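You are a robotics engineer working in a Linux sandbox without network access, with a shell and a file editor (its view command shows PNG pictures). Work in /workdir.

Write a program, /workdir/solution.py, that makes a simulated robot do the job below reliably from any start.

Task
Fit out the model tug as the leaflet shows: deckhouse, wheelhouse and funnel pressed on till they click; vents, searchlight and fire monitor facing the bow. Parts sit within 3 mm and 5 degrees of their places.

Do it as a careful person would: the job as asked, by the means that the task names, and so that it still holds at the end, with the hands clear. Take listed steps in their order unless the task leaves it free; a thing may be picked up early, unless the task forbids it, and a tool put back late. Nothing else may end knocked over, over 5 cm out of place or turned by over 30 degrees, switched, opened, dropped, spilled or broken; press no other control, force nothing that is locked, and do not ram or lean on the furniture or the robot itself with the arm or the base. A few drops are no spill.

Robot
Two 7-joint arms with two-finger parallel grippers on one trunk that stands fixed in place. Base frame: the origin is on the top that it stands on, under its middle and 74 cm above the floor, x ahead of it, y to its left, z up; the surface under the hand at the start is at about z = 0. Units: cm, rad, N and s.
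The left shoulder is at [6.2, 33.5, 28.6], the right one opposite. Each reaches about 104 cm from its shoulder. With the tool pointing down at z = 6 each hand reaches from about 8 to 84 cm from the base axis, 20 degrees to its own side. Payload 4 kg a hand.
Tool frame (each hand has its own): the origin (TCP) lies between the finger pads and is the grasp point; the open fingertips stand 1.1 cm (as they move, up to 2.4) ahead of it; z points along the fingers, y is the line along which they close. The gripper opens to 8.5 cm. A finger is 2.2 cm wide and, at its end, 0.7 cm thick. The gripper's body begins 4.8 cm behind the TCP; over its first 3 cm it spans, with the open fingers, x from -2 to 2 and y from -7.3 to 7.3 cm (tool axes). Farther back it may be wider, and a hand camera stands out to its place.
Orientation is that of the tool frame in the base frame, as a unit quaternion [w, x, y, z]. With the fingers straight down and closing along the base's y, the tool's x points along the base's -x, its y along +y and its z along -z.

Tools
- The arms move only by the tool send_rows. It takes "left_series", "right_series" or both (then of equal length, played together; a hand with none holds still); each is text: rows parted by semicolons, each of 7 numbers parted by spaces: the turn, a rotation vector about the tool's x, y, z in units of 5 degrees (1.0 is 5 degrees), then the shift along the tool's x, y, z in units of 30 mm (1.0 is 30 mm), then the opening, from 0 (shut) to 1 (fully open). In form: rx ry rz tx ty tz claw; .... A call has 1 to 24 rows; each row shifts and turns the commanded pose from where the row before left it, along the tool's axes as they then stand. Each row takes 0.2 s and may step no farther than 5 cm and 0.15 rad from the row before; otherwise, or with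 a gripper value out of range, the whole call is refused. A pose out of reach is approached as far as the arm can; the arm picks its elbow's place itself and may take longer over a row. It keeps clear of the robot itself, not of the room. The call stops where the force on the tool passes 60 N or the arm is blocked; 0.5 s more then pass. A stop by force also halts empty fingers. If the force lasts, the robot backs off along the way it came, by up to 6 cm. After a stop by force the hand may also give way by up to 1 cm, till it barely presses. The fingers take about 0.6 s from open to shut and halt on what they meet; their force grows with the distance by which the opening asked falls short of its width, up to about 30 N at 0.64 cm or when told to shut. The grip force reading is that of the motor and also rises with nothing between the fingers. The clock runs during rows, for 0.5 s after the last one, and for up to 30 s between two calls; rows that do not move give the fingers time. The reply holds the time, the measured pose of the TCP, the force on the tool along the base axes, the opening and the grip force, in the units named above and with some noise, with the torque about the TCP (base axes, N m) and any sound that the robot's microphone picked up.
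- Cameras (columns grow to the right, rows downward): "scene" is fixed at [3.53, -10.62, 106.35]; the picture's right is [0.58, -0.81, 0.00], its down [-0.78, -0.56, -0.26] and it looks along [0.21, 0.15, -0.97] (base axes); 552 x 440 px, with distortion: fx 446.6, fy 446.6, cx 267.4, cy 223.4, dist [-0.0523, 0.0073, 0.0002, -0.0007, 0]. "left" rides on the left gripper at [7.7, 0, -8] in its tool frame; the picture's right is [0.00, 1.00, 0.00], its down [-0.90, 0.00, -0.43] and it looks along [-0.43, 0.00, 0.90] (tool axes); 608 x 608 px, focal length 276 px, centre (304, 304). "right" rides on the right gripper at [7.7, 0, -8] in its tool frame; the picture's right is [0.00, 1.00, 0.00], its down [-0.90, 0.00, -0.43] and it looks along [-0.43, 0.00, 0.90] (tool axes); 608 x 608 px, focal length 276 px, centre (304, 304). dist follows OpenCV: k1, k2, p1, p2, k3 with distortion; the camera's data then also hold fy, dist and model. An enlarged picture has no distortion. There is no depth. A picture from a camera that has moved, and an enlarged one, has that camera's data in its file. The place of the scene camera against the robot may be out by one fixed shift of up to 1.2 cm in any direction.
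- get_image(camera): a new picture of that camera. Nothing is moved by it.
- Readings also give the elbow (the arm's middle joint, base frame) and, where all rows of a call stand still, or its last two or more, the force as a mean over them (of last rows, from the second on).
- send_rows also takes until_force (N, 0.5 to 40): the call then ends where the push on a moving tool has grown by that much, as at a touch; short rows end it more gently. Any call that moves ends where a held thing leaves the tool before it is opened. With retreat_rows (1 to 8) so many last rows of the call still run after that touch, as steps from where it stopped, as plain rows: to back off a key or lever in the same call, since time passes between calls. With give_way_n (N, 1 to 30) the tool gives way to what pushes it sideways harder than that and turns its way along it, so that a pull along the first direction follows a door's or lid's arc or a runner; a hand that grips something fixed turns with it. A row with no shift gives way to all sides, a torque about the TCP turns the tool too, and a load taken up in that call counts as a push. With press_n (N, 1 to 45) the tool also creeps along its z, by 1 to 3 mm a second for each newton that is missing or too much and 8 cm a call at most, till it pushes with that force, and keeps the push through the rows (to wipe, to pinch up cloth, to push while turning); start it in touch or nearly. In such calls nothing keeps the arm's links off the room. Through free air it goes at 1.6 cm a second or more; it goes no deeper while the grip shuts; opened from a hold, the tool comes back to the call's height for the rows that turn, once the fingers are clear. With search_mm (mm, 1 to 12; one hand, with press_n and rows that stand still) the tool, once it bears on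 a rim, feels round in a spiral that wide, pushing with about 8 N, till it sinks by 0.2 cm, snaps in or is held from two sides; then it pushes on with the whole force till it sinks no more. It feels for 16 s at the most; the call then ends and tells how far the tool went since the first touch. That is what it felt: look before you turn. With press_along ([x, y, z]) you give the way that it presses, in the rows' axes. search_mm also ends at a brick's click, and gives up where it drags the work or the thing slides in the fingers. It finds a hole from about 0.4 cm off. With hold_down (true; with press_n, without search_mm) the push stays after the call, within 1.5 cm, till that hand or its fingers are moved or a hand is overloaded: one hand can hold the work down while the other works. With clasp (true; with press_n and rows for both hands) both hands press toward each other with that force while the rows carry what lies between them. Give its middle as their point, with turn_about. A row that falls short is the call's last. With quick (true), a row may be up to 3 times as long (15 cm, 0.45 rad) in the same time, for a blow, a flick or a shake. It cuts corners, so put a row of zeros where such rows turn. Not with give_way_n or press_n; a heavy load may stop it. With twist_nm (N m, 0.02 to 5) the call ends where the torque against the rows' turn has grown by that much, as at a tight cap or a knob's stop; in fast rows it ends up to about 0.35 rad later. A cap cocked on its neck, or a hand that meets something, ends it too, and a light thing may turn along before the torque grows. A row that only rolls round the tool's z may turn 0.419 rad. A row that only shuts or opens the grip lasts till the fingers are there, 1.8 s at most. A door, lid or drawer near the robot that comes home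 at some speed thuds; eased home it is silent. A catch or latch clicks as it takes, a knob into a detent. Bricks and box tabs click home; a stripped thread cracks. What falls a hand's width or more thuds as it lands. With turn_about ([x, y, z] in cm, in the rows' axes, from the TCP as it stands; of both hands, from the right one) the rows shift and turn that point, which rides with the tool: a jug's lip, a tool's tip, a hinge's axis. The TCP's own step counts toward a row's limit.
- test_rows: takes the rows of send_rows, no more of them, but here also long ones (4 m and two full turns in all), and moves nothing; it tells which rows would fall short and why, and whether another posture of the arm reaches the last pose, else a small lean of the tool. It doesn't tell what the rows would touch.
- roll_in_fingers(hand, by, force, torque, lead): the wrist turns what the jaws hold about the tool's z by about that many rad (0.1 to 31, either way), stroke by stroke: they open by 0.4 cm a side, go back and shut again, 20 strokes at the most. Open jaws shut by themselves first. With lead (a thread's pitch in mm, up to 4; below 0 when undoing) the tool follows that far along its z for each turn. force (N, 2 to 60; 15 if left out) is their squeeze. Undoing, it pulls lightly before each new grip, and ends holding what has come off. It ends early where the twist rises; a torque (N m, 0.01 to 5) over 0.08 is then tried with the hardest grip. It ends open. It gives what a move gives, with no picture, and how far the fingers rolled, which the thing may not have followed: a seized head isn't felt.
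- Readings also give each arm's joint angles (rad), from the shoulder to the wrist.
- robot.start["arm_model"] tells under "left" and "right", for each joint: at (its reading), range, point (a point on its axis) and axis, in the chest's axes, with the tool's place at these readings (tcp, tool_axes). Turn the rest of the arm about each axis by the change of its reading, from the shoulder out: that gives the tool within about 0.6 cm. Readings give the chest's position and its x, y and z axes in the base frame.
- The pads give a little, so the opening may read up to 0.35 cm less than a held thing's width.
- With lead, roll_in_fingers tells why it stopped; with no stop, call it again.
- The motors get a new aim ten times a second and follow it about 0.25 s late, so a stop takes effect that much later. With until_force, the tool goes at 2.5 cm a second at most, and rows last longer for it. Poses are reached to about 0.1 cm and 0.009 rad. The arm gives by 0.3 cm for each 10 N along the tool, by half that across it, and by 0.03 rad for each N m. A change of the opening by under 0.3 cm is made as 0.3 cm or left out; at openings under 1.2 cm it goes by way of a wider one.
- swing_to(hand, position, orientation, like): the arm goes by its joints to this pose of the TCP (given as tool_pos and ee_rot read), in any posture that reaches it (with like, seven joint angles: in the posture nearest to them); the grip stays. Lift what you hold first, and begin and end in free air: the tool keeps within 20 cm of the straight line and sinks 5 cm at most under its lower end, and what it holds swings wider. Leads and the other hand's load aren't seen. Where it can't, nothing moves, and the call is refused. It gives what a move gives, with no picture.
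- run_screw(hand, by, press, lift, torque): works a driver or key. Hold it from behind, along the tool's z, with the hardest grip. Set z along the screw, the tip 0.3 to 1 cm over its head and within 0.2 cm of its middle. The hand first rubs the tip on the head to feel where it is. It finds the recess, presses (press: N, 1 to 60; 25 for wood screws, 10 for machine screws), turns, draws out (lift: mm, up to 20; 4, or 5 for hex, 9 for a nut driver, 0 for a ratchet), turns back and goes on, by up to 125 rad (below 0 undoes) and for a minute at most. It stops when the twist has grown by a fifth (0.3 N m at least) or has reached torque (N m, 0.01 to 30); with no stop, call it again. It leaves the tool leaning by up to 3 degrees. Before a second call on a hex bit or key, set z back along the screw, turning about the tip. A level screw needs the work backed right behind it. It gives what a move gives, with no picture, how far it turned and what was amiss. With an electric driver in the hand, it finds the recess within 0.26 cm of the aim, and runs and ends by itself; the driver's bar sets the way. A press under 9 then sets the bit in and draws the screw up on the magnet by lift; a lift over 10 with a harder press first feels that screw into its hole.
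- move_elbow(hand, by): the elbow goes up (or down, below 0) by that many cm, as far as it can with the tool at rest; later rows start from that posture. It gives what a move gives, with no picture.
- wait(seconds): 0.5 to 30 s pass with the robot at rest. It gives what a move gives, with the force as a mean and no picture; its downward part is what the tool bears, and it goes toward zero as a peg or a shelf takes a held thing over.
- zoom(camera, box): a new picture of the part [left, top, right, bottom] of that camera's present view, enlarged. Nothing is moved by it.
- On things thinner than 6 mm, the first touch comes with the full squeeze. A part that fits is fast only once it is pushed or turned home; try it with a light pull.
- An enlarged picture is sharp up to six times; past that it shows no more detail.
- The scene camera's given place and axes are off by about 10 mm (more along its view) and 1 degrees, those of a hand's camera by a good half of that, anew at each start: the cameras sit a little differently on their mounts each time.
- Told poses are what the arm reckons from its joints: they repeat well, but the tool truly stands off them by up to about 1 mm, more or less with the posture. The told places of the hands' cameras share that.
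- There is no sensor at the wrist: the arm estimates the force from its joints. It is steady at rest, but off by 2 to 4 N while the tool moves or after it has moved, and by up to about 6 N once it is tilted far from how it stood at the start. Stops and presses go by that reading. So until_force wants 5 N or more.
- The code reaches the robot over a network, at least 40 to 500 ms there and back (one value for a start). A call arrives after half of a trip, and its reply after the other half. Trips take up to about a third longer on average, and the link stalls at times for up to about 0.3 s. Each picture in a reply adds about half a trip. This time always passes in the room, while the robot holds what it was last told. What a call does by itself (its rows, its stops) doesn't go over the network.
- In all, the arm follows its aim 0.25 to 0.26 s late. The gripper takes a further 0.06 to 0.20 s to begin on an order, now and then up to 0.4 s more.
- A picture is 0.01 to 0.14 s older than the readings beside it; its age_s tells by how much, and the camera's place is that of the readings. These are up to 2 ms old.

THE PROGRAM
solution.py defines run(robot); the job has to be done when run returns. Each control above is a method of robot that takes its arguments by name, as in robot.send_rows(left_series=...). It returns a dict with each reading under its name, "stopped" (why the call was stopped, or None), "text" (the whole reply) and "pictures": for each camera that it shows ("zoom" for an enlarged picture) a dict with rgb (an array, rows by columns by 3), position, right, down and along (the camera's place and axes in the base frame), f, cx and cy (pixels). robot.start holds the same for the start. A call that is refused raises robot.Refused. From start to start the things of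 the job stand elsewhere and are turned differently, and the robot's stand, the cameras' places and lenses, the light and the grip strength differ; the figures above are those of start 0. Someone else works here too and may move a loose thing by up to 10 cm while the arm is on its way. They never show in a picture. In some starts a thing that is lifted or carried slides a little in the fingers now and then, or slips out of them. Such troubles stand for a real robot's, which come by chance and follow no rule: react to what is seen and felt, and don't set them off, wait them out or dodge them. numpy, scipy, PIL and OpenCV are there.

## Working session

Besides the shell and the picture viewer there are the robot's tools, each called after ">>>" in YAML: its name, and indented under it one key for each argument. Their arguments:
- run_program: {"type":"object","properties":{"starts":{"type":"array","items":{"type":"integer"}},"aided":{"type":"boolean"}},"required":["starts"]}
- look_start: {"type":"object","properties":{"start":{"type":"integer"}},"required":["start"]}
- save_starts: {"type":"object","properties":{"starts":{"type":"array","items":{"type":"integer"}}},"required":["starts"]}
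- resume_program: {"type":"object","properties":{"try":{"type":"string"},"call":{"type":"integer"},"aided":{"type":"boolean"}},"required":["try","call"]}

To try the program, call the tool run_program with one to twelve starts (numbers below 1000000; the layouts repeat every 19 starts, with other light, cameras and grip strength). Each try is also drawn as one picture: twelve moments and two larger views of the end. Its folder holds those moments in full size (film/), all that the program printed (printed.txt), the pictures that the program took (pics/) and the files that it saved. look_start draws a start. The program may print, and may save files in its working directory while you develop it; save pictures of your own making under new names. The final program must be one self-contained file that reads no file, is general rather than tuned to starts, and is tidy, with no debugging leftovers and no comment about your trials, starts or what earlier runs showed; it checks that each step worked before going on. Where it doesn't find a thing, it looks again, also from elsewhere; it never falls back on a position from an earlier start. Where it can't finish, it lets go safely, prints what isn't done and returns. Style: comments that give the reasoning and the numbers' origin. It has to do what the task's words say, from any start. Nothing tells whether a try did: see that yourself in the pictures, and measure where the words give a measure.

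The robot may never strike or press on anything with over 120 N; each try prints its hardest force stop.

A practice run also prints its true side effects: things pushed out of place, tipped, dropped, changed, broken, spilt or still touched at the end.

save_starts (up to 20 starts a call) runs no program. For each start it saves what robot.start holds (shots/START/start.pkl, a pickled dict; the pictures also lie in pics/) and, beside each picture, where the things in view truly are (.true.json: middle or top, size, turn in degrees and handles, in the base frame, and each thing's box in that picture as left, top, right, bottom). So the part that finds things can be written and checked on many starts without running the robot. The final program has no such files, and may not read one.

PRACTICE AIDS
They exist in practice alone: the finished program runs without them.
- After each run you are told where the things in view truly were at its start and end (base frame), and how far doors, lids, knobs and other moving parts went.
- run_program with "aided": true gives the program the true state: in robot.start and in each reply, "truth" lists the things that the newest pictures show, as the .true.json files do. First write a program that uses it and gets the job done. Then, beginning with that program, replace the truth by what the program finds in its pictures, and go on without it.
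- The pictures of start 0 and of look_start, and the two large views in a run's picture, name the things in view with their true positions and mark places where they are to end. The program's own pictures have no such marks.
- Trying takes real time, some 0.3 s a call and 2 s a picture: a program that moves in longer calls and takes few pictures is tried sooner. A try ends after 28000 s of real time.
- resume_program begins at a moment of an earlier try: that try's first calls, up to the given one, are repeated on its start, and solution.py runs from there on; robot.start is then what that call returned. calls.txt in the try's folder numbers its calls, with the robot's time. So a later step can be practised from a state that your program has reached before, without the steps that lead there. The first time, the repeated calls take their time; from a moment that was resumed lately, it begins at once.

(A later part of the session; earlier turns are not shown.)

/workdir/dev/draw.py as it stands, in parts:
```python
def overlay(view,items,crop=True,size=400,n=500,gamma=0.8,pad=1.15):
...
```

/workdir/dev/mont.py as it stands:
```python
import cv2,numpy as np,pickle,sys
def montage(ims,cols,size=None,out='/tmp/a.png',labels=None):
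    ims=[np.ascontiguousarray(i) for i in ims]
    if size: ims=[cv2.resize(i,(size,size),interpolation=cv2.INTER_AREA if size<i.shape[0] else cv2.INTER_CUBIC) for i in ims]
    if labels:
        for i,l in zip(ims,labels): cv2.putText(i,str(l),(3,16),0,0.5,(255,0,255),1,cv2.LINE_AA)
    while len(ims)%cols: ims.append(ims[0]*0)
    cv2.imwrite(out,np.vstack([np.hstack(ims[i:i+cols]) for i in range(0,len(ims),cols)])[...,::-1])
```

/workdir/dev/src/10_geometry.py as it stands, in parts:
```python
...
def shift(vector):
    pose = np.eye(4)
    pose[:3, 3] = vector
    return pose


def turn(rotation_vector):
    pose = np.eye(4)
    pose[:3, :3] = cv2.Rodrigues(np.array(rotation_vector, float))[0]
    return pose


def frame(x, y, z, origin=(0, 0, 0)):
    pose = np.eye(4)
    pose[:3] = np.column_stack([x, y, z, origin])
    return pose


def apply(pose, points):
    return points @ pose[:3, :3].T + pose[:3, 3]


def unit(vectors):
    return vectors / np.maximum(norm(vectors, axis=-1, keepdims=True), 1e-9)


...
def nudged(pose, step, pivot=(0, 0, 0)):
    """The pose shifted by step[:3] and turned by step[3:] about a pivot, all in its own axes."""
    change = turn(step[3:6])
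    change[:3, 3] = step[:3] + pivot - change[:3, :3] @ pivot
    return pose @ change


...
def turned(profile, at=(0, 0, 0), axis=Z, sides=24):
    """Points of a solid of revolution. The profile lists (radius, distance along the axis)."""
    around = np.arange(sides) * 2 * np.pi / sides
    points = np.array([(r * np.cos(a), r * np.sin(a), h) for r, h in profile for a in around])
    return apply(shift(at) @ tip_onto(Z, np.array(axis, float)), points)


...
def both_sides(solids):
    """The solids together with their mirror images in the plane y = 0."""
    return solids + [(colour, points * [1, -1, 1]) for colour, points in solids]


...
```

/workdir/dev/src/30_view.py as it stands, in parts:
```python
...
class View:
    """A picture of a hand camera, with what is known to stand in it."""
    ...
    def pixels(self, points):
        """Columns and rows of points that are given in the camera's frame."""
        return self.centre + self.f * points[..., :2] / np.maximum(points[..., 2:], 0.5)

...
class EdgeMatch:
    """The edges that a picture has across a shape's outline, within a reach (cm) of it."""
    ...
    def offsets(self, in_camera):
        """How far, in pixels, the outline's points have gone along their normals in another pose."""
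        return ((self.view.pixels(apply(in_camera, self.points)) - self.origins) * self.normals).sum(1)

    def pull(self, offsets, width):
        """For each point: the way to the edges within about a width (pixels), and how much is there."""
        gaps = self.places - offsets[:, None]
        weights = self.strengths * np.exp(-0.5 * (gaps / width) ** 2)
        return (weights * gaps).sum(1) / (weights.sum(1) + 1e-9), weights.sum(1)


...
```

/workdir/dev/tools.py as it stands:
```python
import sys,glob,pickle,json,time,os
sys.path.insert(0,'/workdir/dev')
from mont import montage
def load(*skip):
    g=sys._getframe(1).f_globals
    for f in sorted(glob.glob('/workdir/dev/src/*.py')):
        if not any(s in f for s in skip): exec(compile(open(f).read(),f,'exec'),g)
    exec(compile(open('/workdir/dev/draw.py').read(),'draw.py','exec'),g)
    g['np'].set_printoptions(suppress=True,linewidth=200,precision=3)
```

View /tmp/a.png

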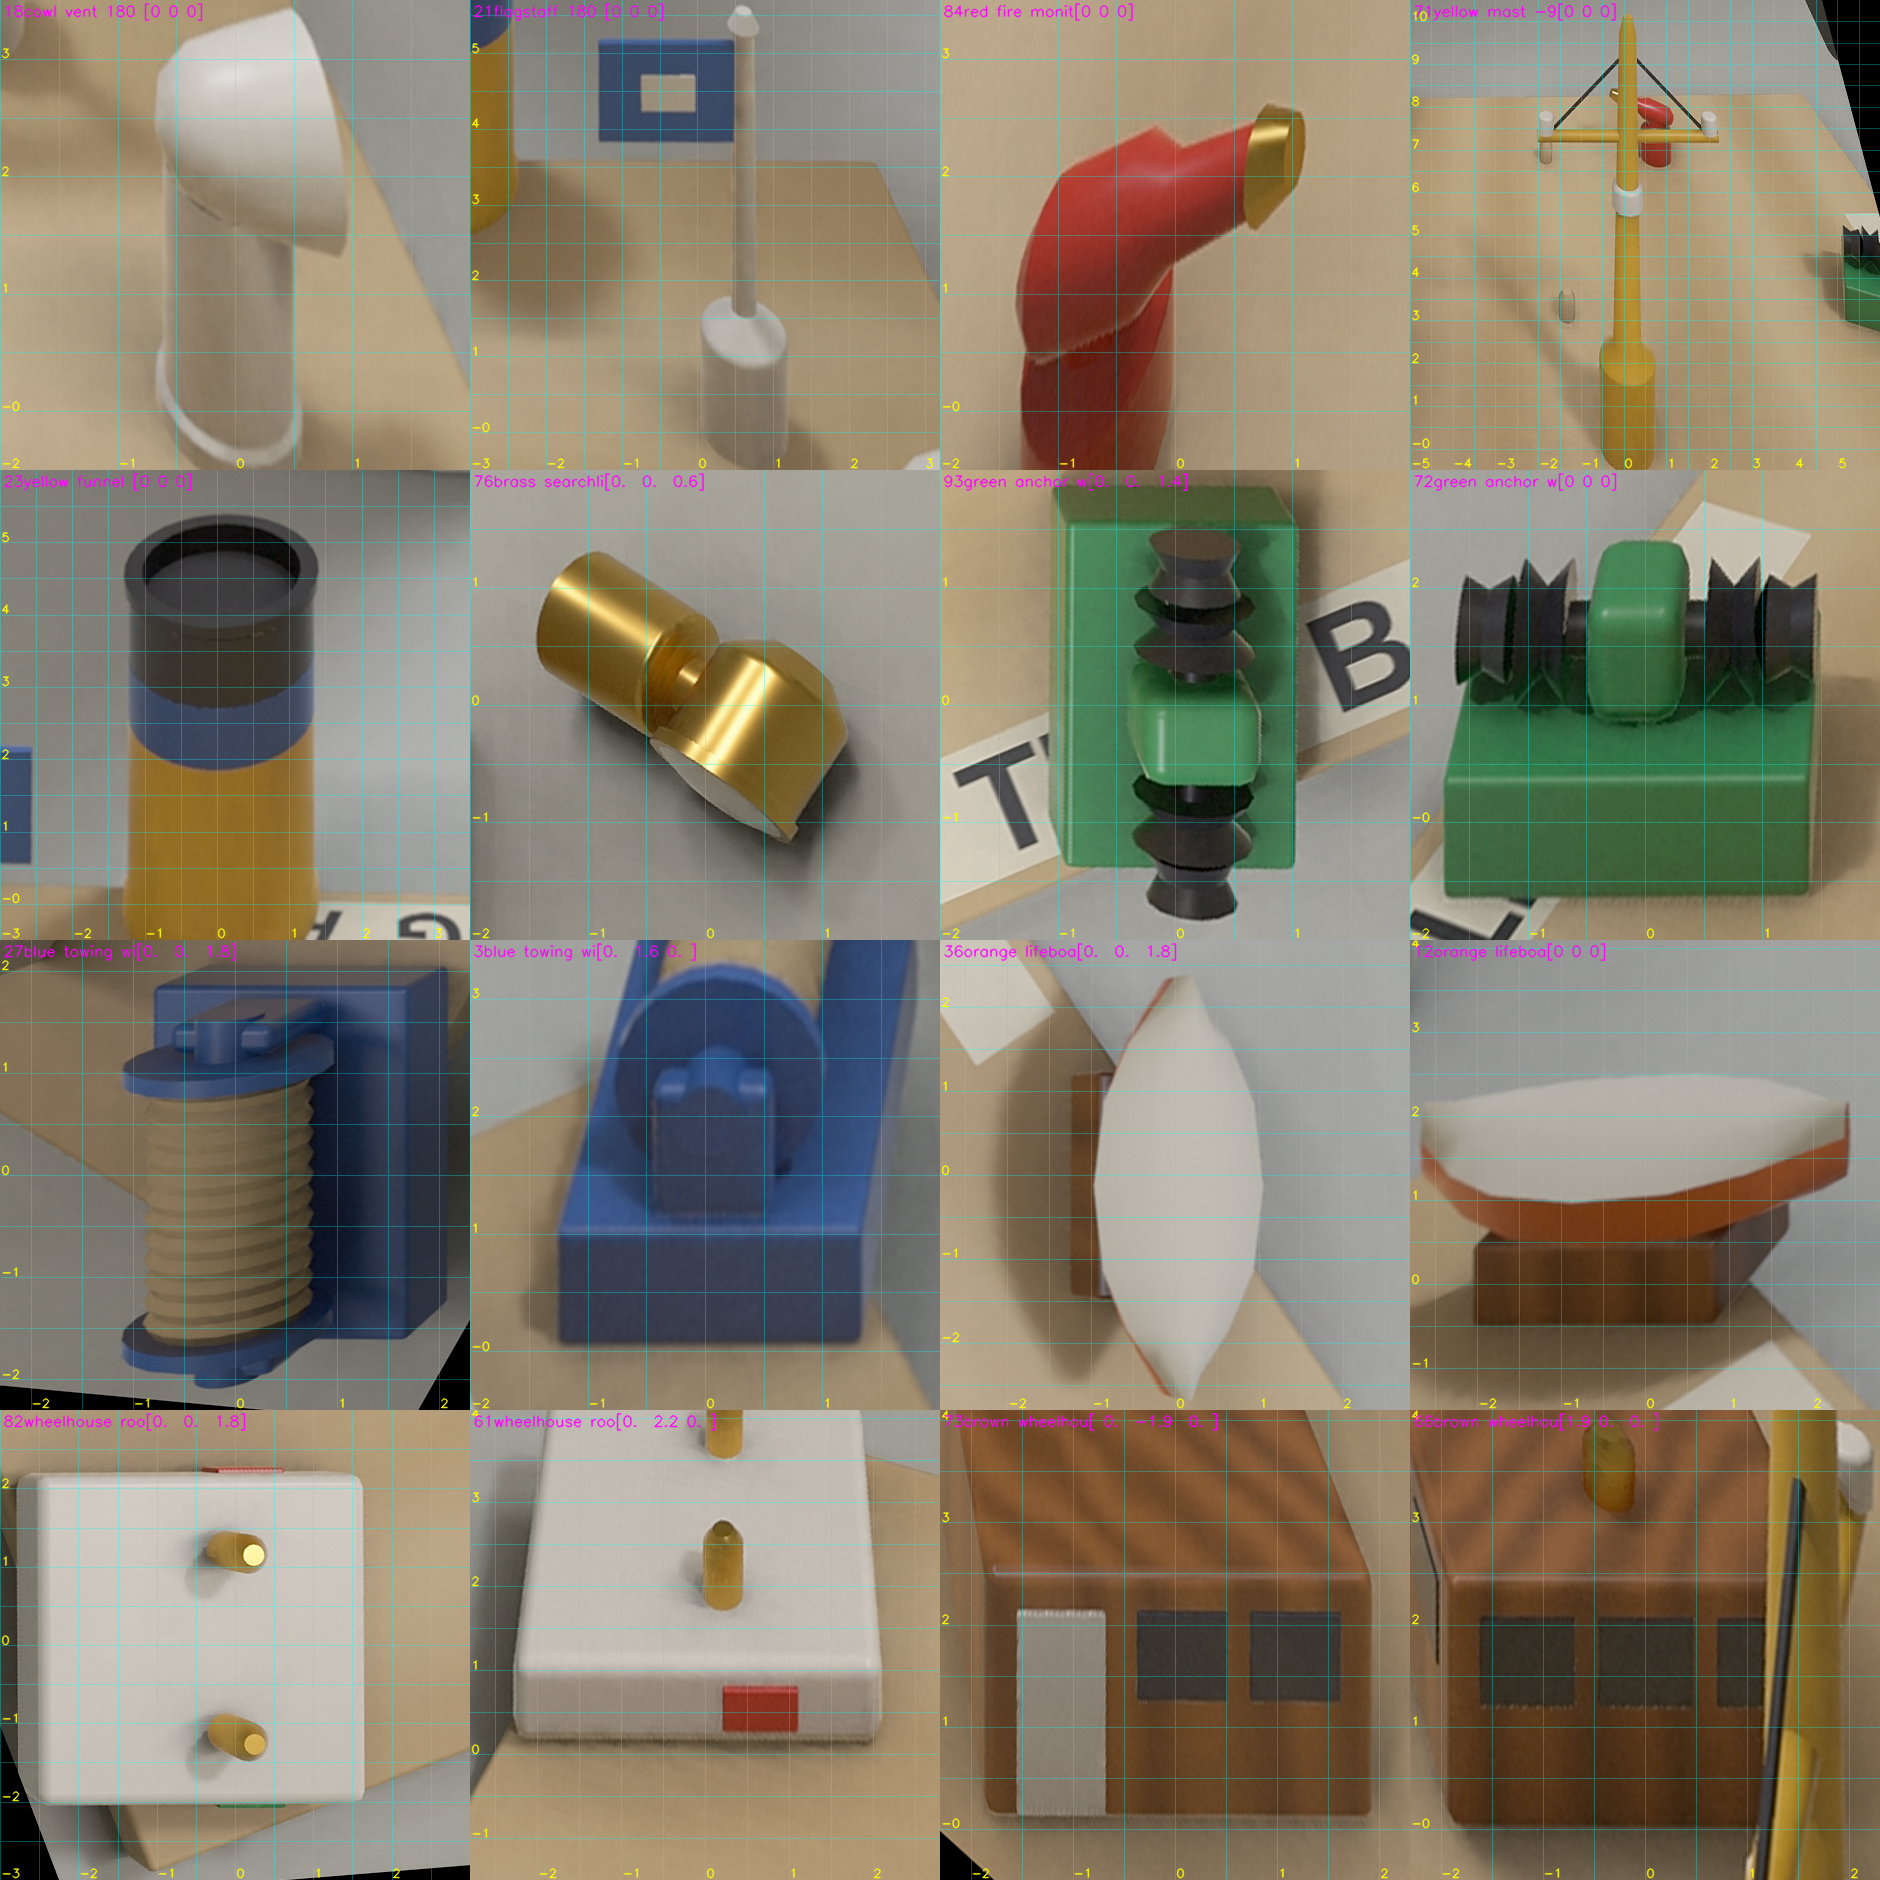

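View /tmp/b.png

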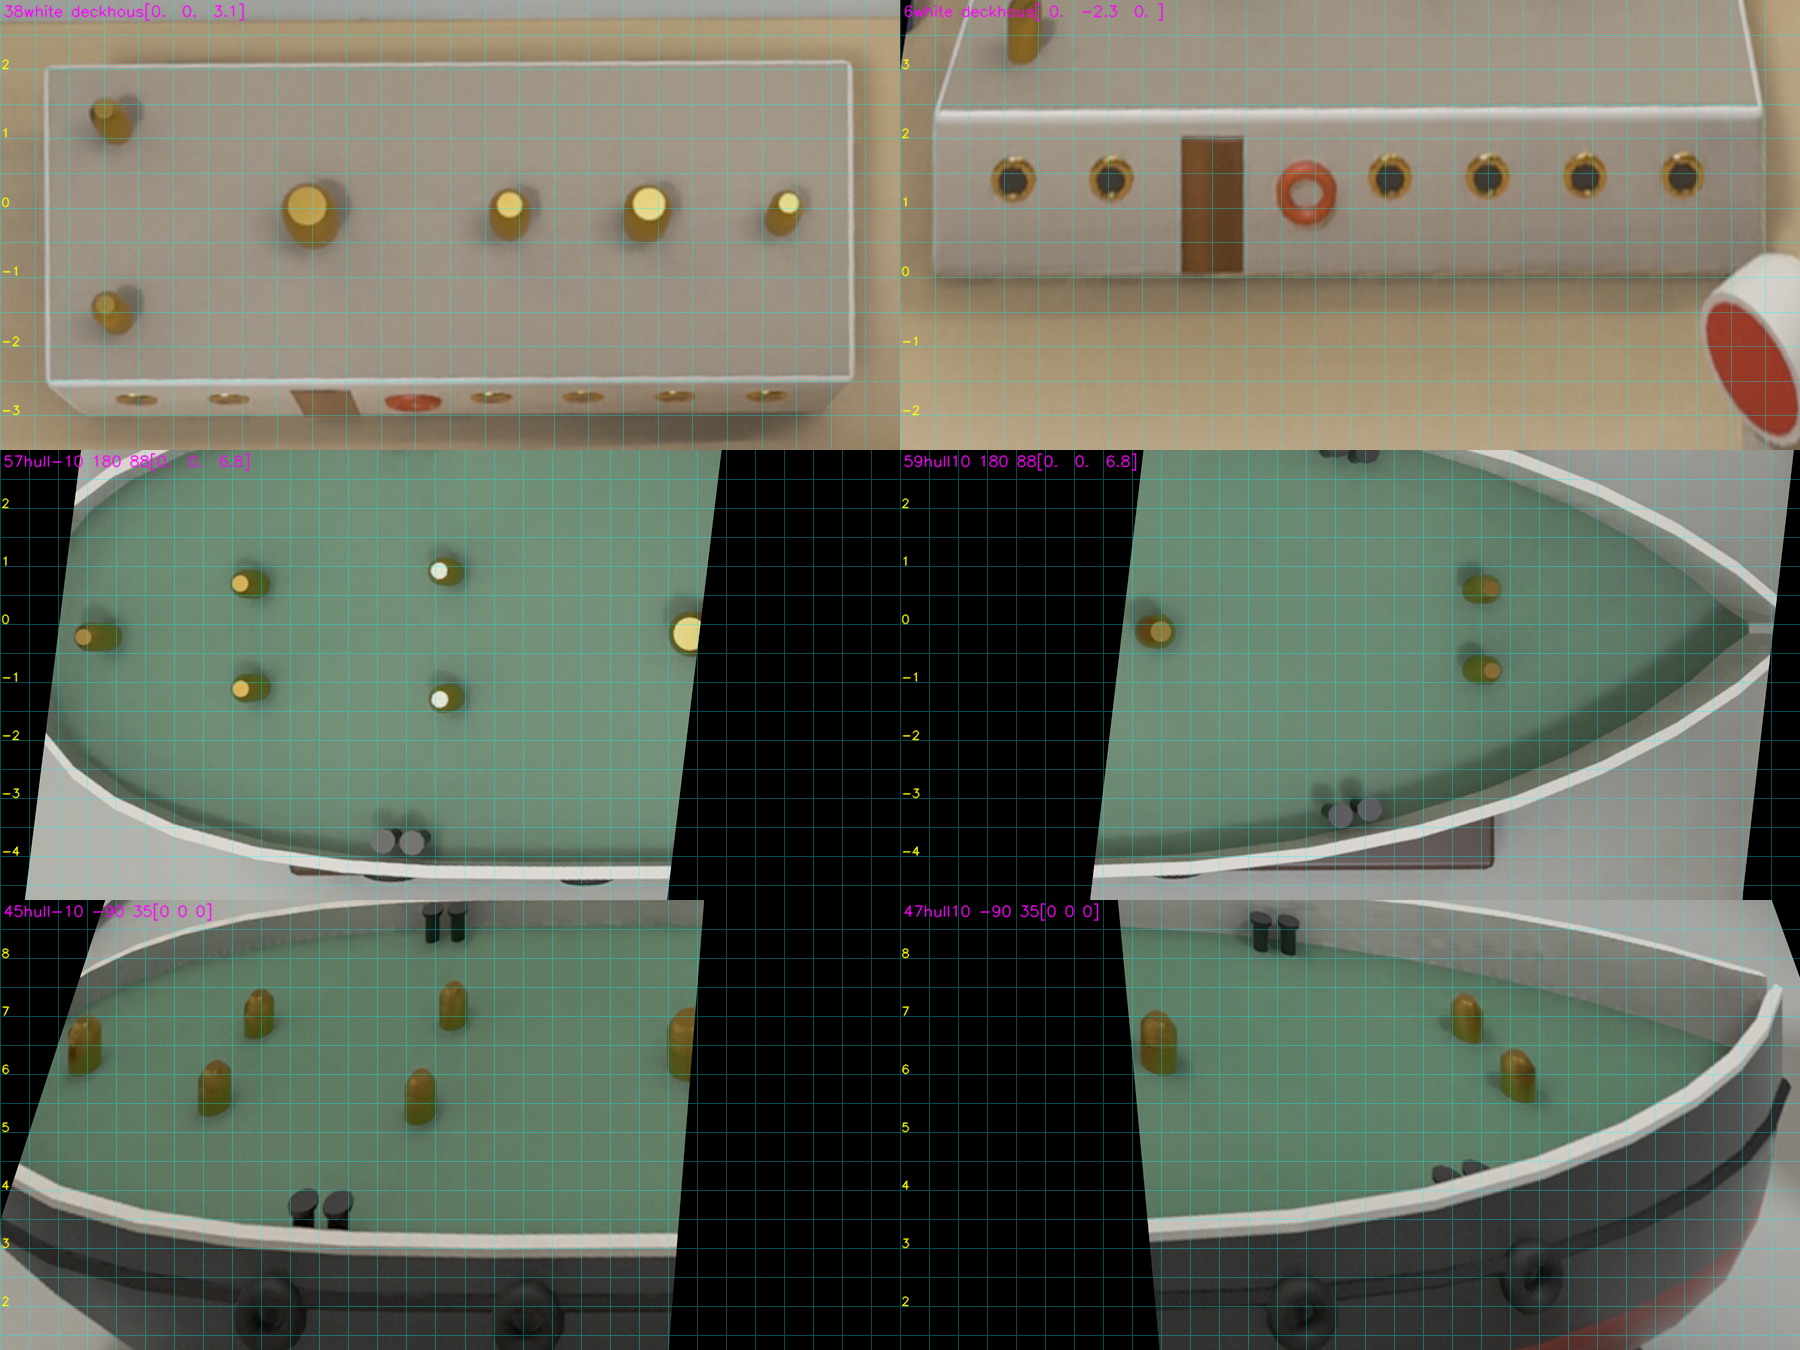

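```bash
cd /workdir/dev; cat > models.txt <<'E'
def peg(x, y, z, radius, height, colour="brass"):
    """All pegs end in the same cone."""
    return colour, turned([(radius, 0), (radius, height - 0.24), (radius - 0.11, height)], (x, y, z))


def deckhouse():
    side = [("brown", box((~-2.47, ~-1.55), (2.2, 2.33), (~0.05, ~2.0))),
            ("orange", turned([(~0.43, 2.2), (0.43, 2.4)], (~-0.63, 0, ~1.2), Y))]
    for x in (~-4.87, ~-3.45, ~0.6, ~2.0, ~3.4, ~4.85):
        side += [("brass", turned([(~0.31, 2.2), (0.31, 2.33)], (x, 0, ~1.4), Y, 12)),
                 ("black", turned([(~0.2, 2.2), (0.2, 2.35)], (x, 0, 1.4), Y, 12))]
    return [("white", box(~6.0, ~2.3, (0, ~2.4), ~0.1)), ("grey", box(~5.9, ~2.2, (2.3, ~2.42))),
            peg(~-5.0, ~1.4, 2.4, ~0.25, ~0.8), peg(~-5.0, ~-1.4, 2.4, 0.25, 0.8), peg(~-2.05, 0, 2.4, ~0.4, ~0.8),
            peg(~0.85, 0, 2.4, ~0.3, ~0.8), peg(~2.85, 0, 2.4, ~0.35, ~0.8), peg(~4.85, 0, 2.4, ~0.25, ~0.8)] + both_sides(side)


def windlass():
    profile = [(~0.5, ~0.55), (~0.28, ~0.75), (~0.5, ~0.95), (~0.36, ~1.0), (~0.27, ~1.2), (~0.38, ~1.45)]
    side = [("black", turned(pair, (0, 0, ~1.5), Y, 12)) for pair in zip(profile, profile[1:])]
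    return [("green", box(~1.0, ~1.5, (0, ~1.0), ~0.06)), ("green", box(~0.5, ~0.4, (0.9, ~2.0), ~0.2)),
            ("black", rod((0, -0.6, 1.5), (0, 0.6, 1.5), ~0.2, 12))] + both_sides(side)


def winch():
    side = [("blue", rod((0, ~1.14, ~1.9), (0, ~1.3, ~1.9), ~0.9)),
            ("blue", box(~0.5, (~1.36, ~1.64), (0.9, ~2.1), ~0.1))]
    return [("blue", box(~1.3, ~1.8, (0, ~1.0), ~0.06)), ("rope", rod((0, -1.2, 1.9), (0, 1.2, 1.9), ~0.7)),
            ("blue", rod((0, -1.62, 1.9), (0, 1.62, 1.9), ~0.28, 12))] + both_sides(side)


def lifeboat():
    # Frames from the middle to one end: y, half beam, and the heights of keel, gunwale and cover.
    frames = [(0, ~1.0, 0.85, ~1.7, ~2.1), (~1.0, ~0.92, 0.87, ~1.72, ~2.08), (~1.75, ~0.6, ~1.05, ~1.78, ~2.05),
              (~2.25, ~0.27, ~1.3, ~1.82, ~2.03), (~2.5, ~0.08, ~1.55, ~1.85, ~2.1)]
    frames += [(-y, *rest) for y, *rest in frames[1:]]
    arc = np.linspace(0, np.pi, 9)
    planking = [(b * np.cos(a), y, g - (g - k) * np.sin(a)) for y, b, k, g, _ in frames for a in arc]
    cover = [(b * np.cos(a), y, g + (c - g) * np.sin(a)) for y, b, _, g, c in frames for a in arc]
    return [("brown", box(~0.7, ~1.45, (0, ~0.95), ~0.05)), ("orange", np.array(planking)), ("white", np.array(cover))]


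def flagstaff():
    return [("white", turned([(~0.55, 0), (~0.55, ~1.2), (~0.16, ~1.5)])),
            ("white", turned([(~0.15, 1.3), (~0.12, 5.2)], sides=12)),
            ("white", turned([(~0.2, ~5.2), (~0.1, ~5.4)], sides=12)),
            ("blue", box((~-1.92, -0.05), ~0.04, (~3.7, ~5.0))), ("white", box((~-1.36, ~-0.65), 0.06, (~4.1, ~4.6)))]


def vent():
    cowl = [(~0.08, ~-0.62), (~0.42, ~-0.4), (~0.58, ~0.0), (~0.75, ~0.68)]
    return [("white", turned([(~0.62, 0), (~0.62, ~0.12)])), ("white", turned([(~0.55, 0.05), (~0.55, ~2.3)])),
            ("white", turned(cowl, (0, 0, ~2.42), X)), ("red", turned([(0.64, 0.6), (~0.64, ~0.7)], (0, 0, ~2.42), X))]


def funnel():
    return [("yellow", turned([(~1.4, 0), (~1.38, ~0.15), (1.28, ~0.3)])), ("yellow", turned([(~1.3, 0.1), (~1.28, ~2.7)])),
            ("blue", turned([(~1.27, 2.6), (~1.27, ~3.5)])), ("black", turned([(~1.25, 3.4), (~1.25, 4.5)])),
            ("black", turned([(~1.32, ~4.45), (~1.32, ~4.6)]))]


def wheelhouse():
    side = [("white", box((~-1.57, ~-0.72), (1.8, ~1.93), (~0.05, ~2.05))),
            ("black", box((~-0.4, ~0.5), (1.8, 1.92), (~1.2, ~2.05))), ("black", box((~0.7, ~1.6), (1.8, 1.92), (~1.2, ~2.05))),
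            ("black", box((1.8, 1.92), (~0.68, ~1.62), (~1.2, ~2.05)))]
    return [("brown", box(~1.9, ~1.9, (0, ~2.4), ~0.08)), ("black", box((1.8, 1.92), ~0.47, (1.2, 2.05))),
            peg(~-1.0, 0, 2.4, ~0.35, ~0.6), peg(~1.0, 0, 2.4, ~0.25, ~0.6)] + both_sides(side)


def roof():
    return [("white", box(~2.2, ~2.15, (0, ~1.0), ~0.15)),
            ("red", box((~0.35, ~1.25), (2.1, ~2.2), (~0.2, ~0.72))), ("green", box((~0.35, ~1.25), (~-2.2, -2.1), (~0.2, ~0.72))),
            peg(~0.4, ~1.2, 1.0, ~0.25, ~0.8), peg(~0.4, ~-1.2, 1.0, ~0.25, ~0.8)]


def monitor():
    barrel = {"at": (0, 0, ~1.8), "axis": (1, 0, ~0.3), "sides": 16}
    return [("red", turned([(~0.55, 0), (~0.55, ~1.15), (~0.3, ~1.35)])), ("red", turned([(~0.28, 1.2), (0.28, 1.7)], sides=12)),
            ("red", turned([(~0.15, ~-0.5), (~0.36, ~-0.3), (~0.36, ~0.35), (~0.22, ~0.65)], **barrel)),
            ("red", turned([(~0.22, 0.55), (~0.15, 1.45)], **barrel)),
            ("brass", turned([(~0.2, ~1.42), (~0.13, ~1.72)], **barrel))]


def searchlight():
    drum = {"at": (0, 0, ~1.8), "axis": X}
    return [("brass", turned([(~0.55, 0), (~0.55, ~1.05), (~0.2, ~1.15)])), ("brass", rod((0, 0, 1), (0, 0, 1.4), ~0.18, 12)),
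            ("brass", turned([(~0.3, ~-0.65), (~0.56, ~-0.35), (~0.56, 0.55)], **drum)),
            ("brass", turned([(~0.61, ~0.5), (~0.61, ~0.6)], **drum)), ("white", turned([(0.52, 0.55), (~0.52, ~0.62)], **drum))]


def mast():
    side = [("white", turned([(~0.17, 7.3), (~0.17, ~7.7)], (0, ~1.9, 0), sides=12)),
            ("black", rod((0, ~1.8, ~7.35), (0, ~0.1, ~9.15), ~0.04, 10))]
    return [("yellow", turned([(~0.65, 0), (~0.65, ~2.0), (~0.33, ~2.4)])),
            ("yellow", turned([(~0.33, 2.2), (~0.26, 6), (~0.19, ~9.5), (~0.1, ~10.0)], sides=16)),
            ("white", turned([(~0.35, ~5.55), (~0.35, ~6.05)], sides=16)),
            ("yellow", rod((0, ~-2.1, ~7.25), (0, ~2.1, ~7.25), ~0.12, 12))] + both_sides(side)


def hull():
    # The rail's outer top edge on the port side, from stern to bow.
    rail = np.array([(~-15.0, 0.1, ~6.9), (~-14.9, 0.9, ~6.9), (~-14.65, 1.7, ~6.9), (-14.2, ~2.35, ~6.9), (-13.5, ~2.95, ~6.9),
                     (-12.5, ~3.45, ~6.9), (-11.2, ~3.85, ~6.85), (-9.6, ~4.1, ~6.8), (-8, ~4.2, ~6.8), (-4, ~4.2, ~6.8),
                     (0, ~4.2, ~6.8), (3, ~4.2, ~6.9), (5, ~4.12, ~7.0), (7, ~3.88, ~7.05), (8.8, ~3.48, ~7.15),
                     (10.5, ~2.92, ~7.25), (11.9, ~2.35, ~7.35), (13.1, ~1.7, ~7.45), (14.1, ~1.0, ~7.5), (~15.0, 0.15, ~7.6)])
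    inward = unit(np.cross(np.gradient(rail, axis=0), Z))
    inner = rail + ~0.2 * inward
    scupper = inner * [1, 1, 0] + DECK * Z
    strips = np.stack([rail, inner, scupper, scupper - 0.2 * inward], 1)
    side = [(None, strips[i:i + 2].reshape(-1, 3)) for i in range(len(rail) - 1)]
    side += [peg(~-11.3, ~0.9, DECK, ~0.25, ~0.7), peg(~-7.9, ~1.1, DECK, ~0.25, ~0.7), peg(~10.1, ~0.7, DECK, ~0.25, ~0.7)]
    side += [("black", turned([(0.11, 0), (0.17, ~0.7)], (x, y, DECK), sides=12))
             for x, y in ((~-8.85, ~3.5), (~-8.35, ~3.55), (~7.5, ~3.2), (~8.0, ~3.1))]
    deck = np.vstack([scupper, scupper * [1, -1, 1]])
    body = np.vstack([deck * [1.01, 1.04, 0.99], deck * [0.97, 1.03, 0.7], deck * [0.8, 0.5, 0.3]])
    solids = [("deck", np.vstack([deck, deck * [0.9, 0.9, 0.9]])), (None, body), ("teak", box(~12.0, ~5.0, (0, ~1.5))),
              peg(~-3.6, 0, DECK, ~0.4, ~0.8), peg(~4.4, 0, DECK, ~0.3, ~0.8)] + both_sides(side)
    lines = [rail, inner, rail - ~0.15 * Z]
    return solids, lines + [line * [1, -1, 1] for line in lines]
E
cat > opt.py <<'E'
from tools import *
import re
COLOUR_NAMES='white grey black brown orange red yellow brass green blue rope deck teak wood'.split()
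load('20_')
DECK=6.2
txt=open('models.txt').read()
blocks={re.match(r'def (\w+)',b).group(1):b for b in re.split(r'\n\n\n',txt.strip())}
exec(blocks['peg'].replace('~',''))
NUM=r'~(-?[\d.]+)'
def values(n): return np.array([float(x) for x in re.findall(NUM,blocks[n])])
def subst(n,vals,fmt='{:.6f}'):
    it=iter(vals); return re.sub(NUM,lambda m:fmt.format(next(it)),blocks[n])
class Light(Shape):
    def _skin_samples(s,h): return np.array([[0,0,0,0,0,1.]])
def build(n,vals=None,cls=Shape,spacing=0.1):
    g=dict(globals()); exec(subst(n,values(n) if vals is None else vals),g); r=g[n]()
    return cls(r[0],spacing,r[1]) if isinstance(r,tuple) else cls(r,spacing)
def posefit(sh,T,V,reaches=(.5,.3,.2,.1,.06),nuis=.04):
    def place(x): return [shift([*x[6+2*i:8+2*i],0])@inv(v.camera)@nudged(T,x,sh.centre) for i,v in enumerate(V)]
    x=fit([(sh,v) for v in V],place,[.5]*3+[.2]*3+[nuis]*(2*len(V)),reaches,600)
    return nudged(T,x,sh.centre),place(x),x
def optimise(n,groups,rounds=3,reach=(.12,.08,.05),count=800):
    v0=values(n); vals=v0.copy()
    for rd in range(rounds):
        sh=build(n,vals,Light); obs=[]
        for gi,g in enumerate(groups):
            g[0],Ms,x=posefit(sh,g[0],g[1])
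            for v,M in zip(g[1],Ms):
                m=EdgeMatch(sh,v,M,reach[rd],count)
                if m.length: obs.append((gi,m,M))
        def resid(s2):
            out=[]
            for gi,m,M in obs:
                eye=inv(M)[:3,3]; e=s2.edges; f=[((eye-e[:,:3])*e[:,k:k+3]).sum(1)>=0 for k in (6,9)]
                e=e[(f[0]!=f[1])|(f[0]&((e[:,6:9]*e[:,9:12]).sum(1)<np.cos(38*DEG)))]
                d,i=cKDTree(e[:,:3]).query(m.points,4); c=e[i]; w=m.points[:,None]-c[...,:3]
                t=np.clip((w*c[...,3:6]).sum(2),-c[...,12]/2-.005,c[...,12]/2+.005); foot=c[...,:3]+t[...,None]*c[...,3:6]
                foot=foot[np.arange(len(foot)),norm(foot-m.points[:,None],axis=2).argmin(1)]
                out.append(((m.view.pixels(apply(M,foot))-m.origins)*m.normals).sum(1)/m.scale)
            return np.concatenate(out)
        h=0.002
        J=np.column_stack([resid(build(n,vals+h*e,Light))/h for e in np.eye(len(vals))]); J[np.abs(J)>2.5]=0
        N=len(J); Jp=np.zeros((N,6*len(groups)+3*len(obs))); r=[];w=[];k=0
        for oi,(gi,m,M) in enumerate(obs):
            L=len(m.points)
            for j in range(6): Jp[k:k+L,6*gi+j]=m.offsets(nudged(M,np.eye(6)[j]*1e-4))/1e-4/m.scale
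            for j in range(3): Jp[k:k+L,6*len(groups)+3*oi+j]=m.offsets(shift(np.eye(3)[j]*1e-4)@M)/1e-4/m.scale
            g_,f_=m.pull(np.zeros(L),m.reach*.45); r.append(g_/m.scale); w.append(f_/(f_+.3)*min(1,m.scale/60)); k+=L
        r=np.concatenate(r); w=np.concatenate(w)/0.03**2
        A=np.hstack([J,Jp]); sp=np.r_[[.04]*len(vals),[1]*6*len(groups),[.04]*3*len(obs)]
        d=np.linalg.solve(A.T@(A*w[:,None])+np.diag(sp**-2.),A.T@(w*r)-np.r_[(vals-v0)/.04**2,np.zeros(Jp.shape[1])])
        vals=vals+d[:len(vals)]
        print(n,rd,'rms',np.sqrt((w*r*r).sum()/w.sum()).round(4),'maxchange',np.abs(vals-v0).max().round(3),flush=True)
    return vals
def save(n,vals):
    t=open('models.txt').read(); new=subst(n,np.round(vals,2),'~{:g}'); open('models.txt','w').write(t.replace(blocks[n],new)); blocks[n]=new
def show(n,groups,size=380):
    sh=build(n); ims=[]
    for g in groups:
        g[0],Ms,x=posefit(sh,g[0],g[1]); print(n,g[0][:3,3],Rotation.from_matrix(g[0][:3,:3]).as_euler('xyz',degrees=True),'nuis',np.abs(x[6:]).max().round(3))
        ims+=[overlay(v,[(sh,v.camera@M)],size=size,n=500) for v,M in zip(g[1],Ms)]
    return ims
E
cat > opt7.py <<'E'
from opt import *
S=pickle.load(open('../runs/003_start7/shots.pkl','rb')); C=pickle.load(open('cal7.pkl','rb'))
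V=[View(s,C[s['side']]) for s in S]
def T(x,y,z,yaw,dx=0): return shift([x,y,z])@turn(Z*yaw*DEG)@shift([dx,0,0])
def vs(k): return [v for v,s in zip(V,S) if k in s['tag']]
ax=unit(np.array([.85,-.53,0])); fx=unit(np.array([-.53,-.85,0]))
G=dict(deckhouse=[[T(40.9,30.8,.9,-92),vs('deckh')]],windlass=[[T(25.4,-25,.9,-113),vs('windl')]],winch=[[T(43.4,40.2,.9,120),vs('winch')]],
 lifeboat=[[T(23.8,37,.9,144),vs('lifeb')]],flagstaff=[[T(27.5,25.2,.9,-92,.65),vs('flags')]],
 vent=[[T(35.6,25.2,.9,136),vs('vent')[::2]],[T(31.2,23.2,.9,-90),vs('vent')[1::2]]],funnel=[[T(23.1,28.4,.9,0),vs('funnel')]],
 wheelhouse=[[T(40.9,-18.5,.9,-147),vs('brown')]],roof=[[T(42.7,-33.5,.9,69),vs('roof')]],monitor=[[T(31.3,-31.3,.9,1,-.55),vs('monit')]],
 searchlight=[[frame(fx,np.cross(ax,fx),ax,np.array([48,-15.1,.58])-1.2*ax),vs('search')]],mast=[[T(33.8,-21.7,.9,89),vs('mast')+[V[70]]]],
 hull=[[T(28,4.5,0,-173),[v for v,s in zip(V,S) if s['tag'].startswith('hull') and s['side']==side]] for side in ('left','right')])
if __name__=='__main__':
    ims=[]
    for n in sys.argv[2:]:
        save(n,optimise(n,G[n],count=800 if n!='hull' else 4000)); ims+=show(n,G[n])[:5]
    montage(ims,5,out=sys.argv[1])
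E
export OMP_NUM_THREADS=1 OPENBLAS_NUM_THREADS=1; cp models.txt models0.txt; (time python3 opt7.py /tmp/a.png deckhouse windlass winch lifeboat flagstaff vent) > /tmp/o1 2>&1 &
(time python3 opt7.py /tmp/b.png funnel wheelhouse roof monitor searchlight mast) > /tmp/o2 2>&1; wait; cat /tmp/o1 /tmp/o2 | grep -v " [01] rms"
```

```text
deckhouse 2 rms 0.0182 maxchange 0.115
deckhouse [40.893 30.836  1.102] [ -0.061   0.019 -91.685] nuis 0.113
windlass 2 rms 0.0118 maxchange 0.069
windlass [ 25.271 -25.088   1.004] [  -0.104    0.074 -113.404] nuis 0.027
winch 2 rms 0.0168 maxchange 0.05
winch [43.49  40.28   1.009] [ -0.005  -0.168 119.842] nuis 0.059
lifeboat 2 rms 0.0143 maxchange 0.212
lifeboat [23.849 37.161  0.819] [  0.018  -0.07  143.628] nuis 0.019
flagstaff 2 rms 0.0098 maxchange 0.1
flagstaff [27.504 24.614  1.067] [  0.053  -0.027 -91.82 ] nuis 0.069
vent 2 rms 0.0124 maxchange 0.117
vent [35.644 25.259  0.965] [  0.072   0.582 136.468] nuis 0.033
vent [31.263 23.297  0.952] [ -0.07    0.524 -89.857] nuis 0.027

real	0m31.211s
user	0m28.206s
sys	0m2.662s
funnel 2 rms 0.0143 maxchange 0.094
funnel [23.133 28.463  1.171] [-0.03  -0.006 -1.741] nuis 0.106
wheelhouse 2 rms 0.0098 maxchange 0.092
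wheelhouse [ 40.818 -18.526   0.939] [   0.139   -0.201 -147.258] nuis 0.032
roof 2 rms 0.0094 maxchange 0.094
roof [ 42.735 -33.581   1.032] [-0.082 -0.237 69.34 ] nuis 0.085
monitor 2 rms 0.013 maxchange 0.184
monitor [ 30.704 -31.42    0.944] [-0.384  0.16   0.628] nuis 0.027
searchlight 2 rms 0.0134 maxchange 0.056
searchlight [ 46.966 -14.357   0.615] [ -89.958   -0.253 -122.293] nuis 0.032
mast 2 rms 0.0098 maxchange 0.052
mast [ 33.713 -21.749   1.003] [ 0.016  0.127 88.964] nuis 0.058

real	0m16.832s
user	0m14.666s
sys	0m1.928s
```

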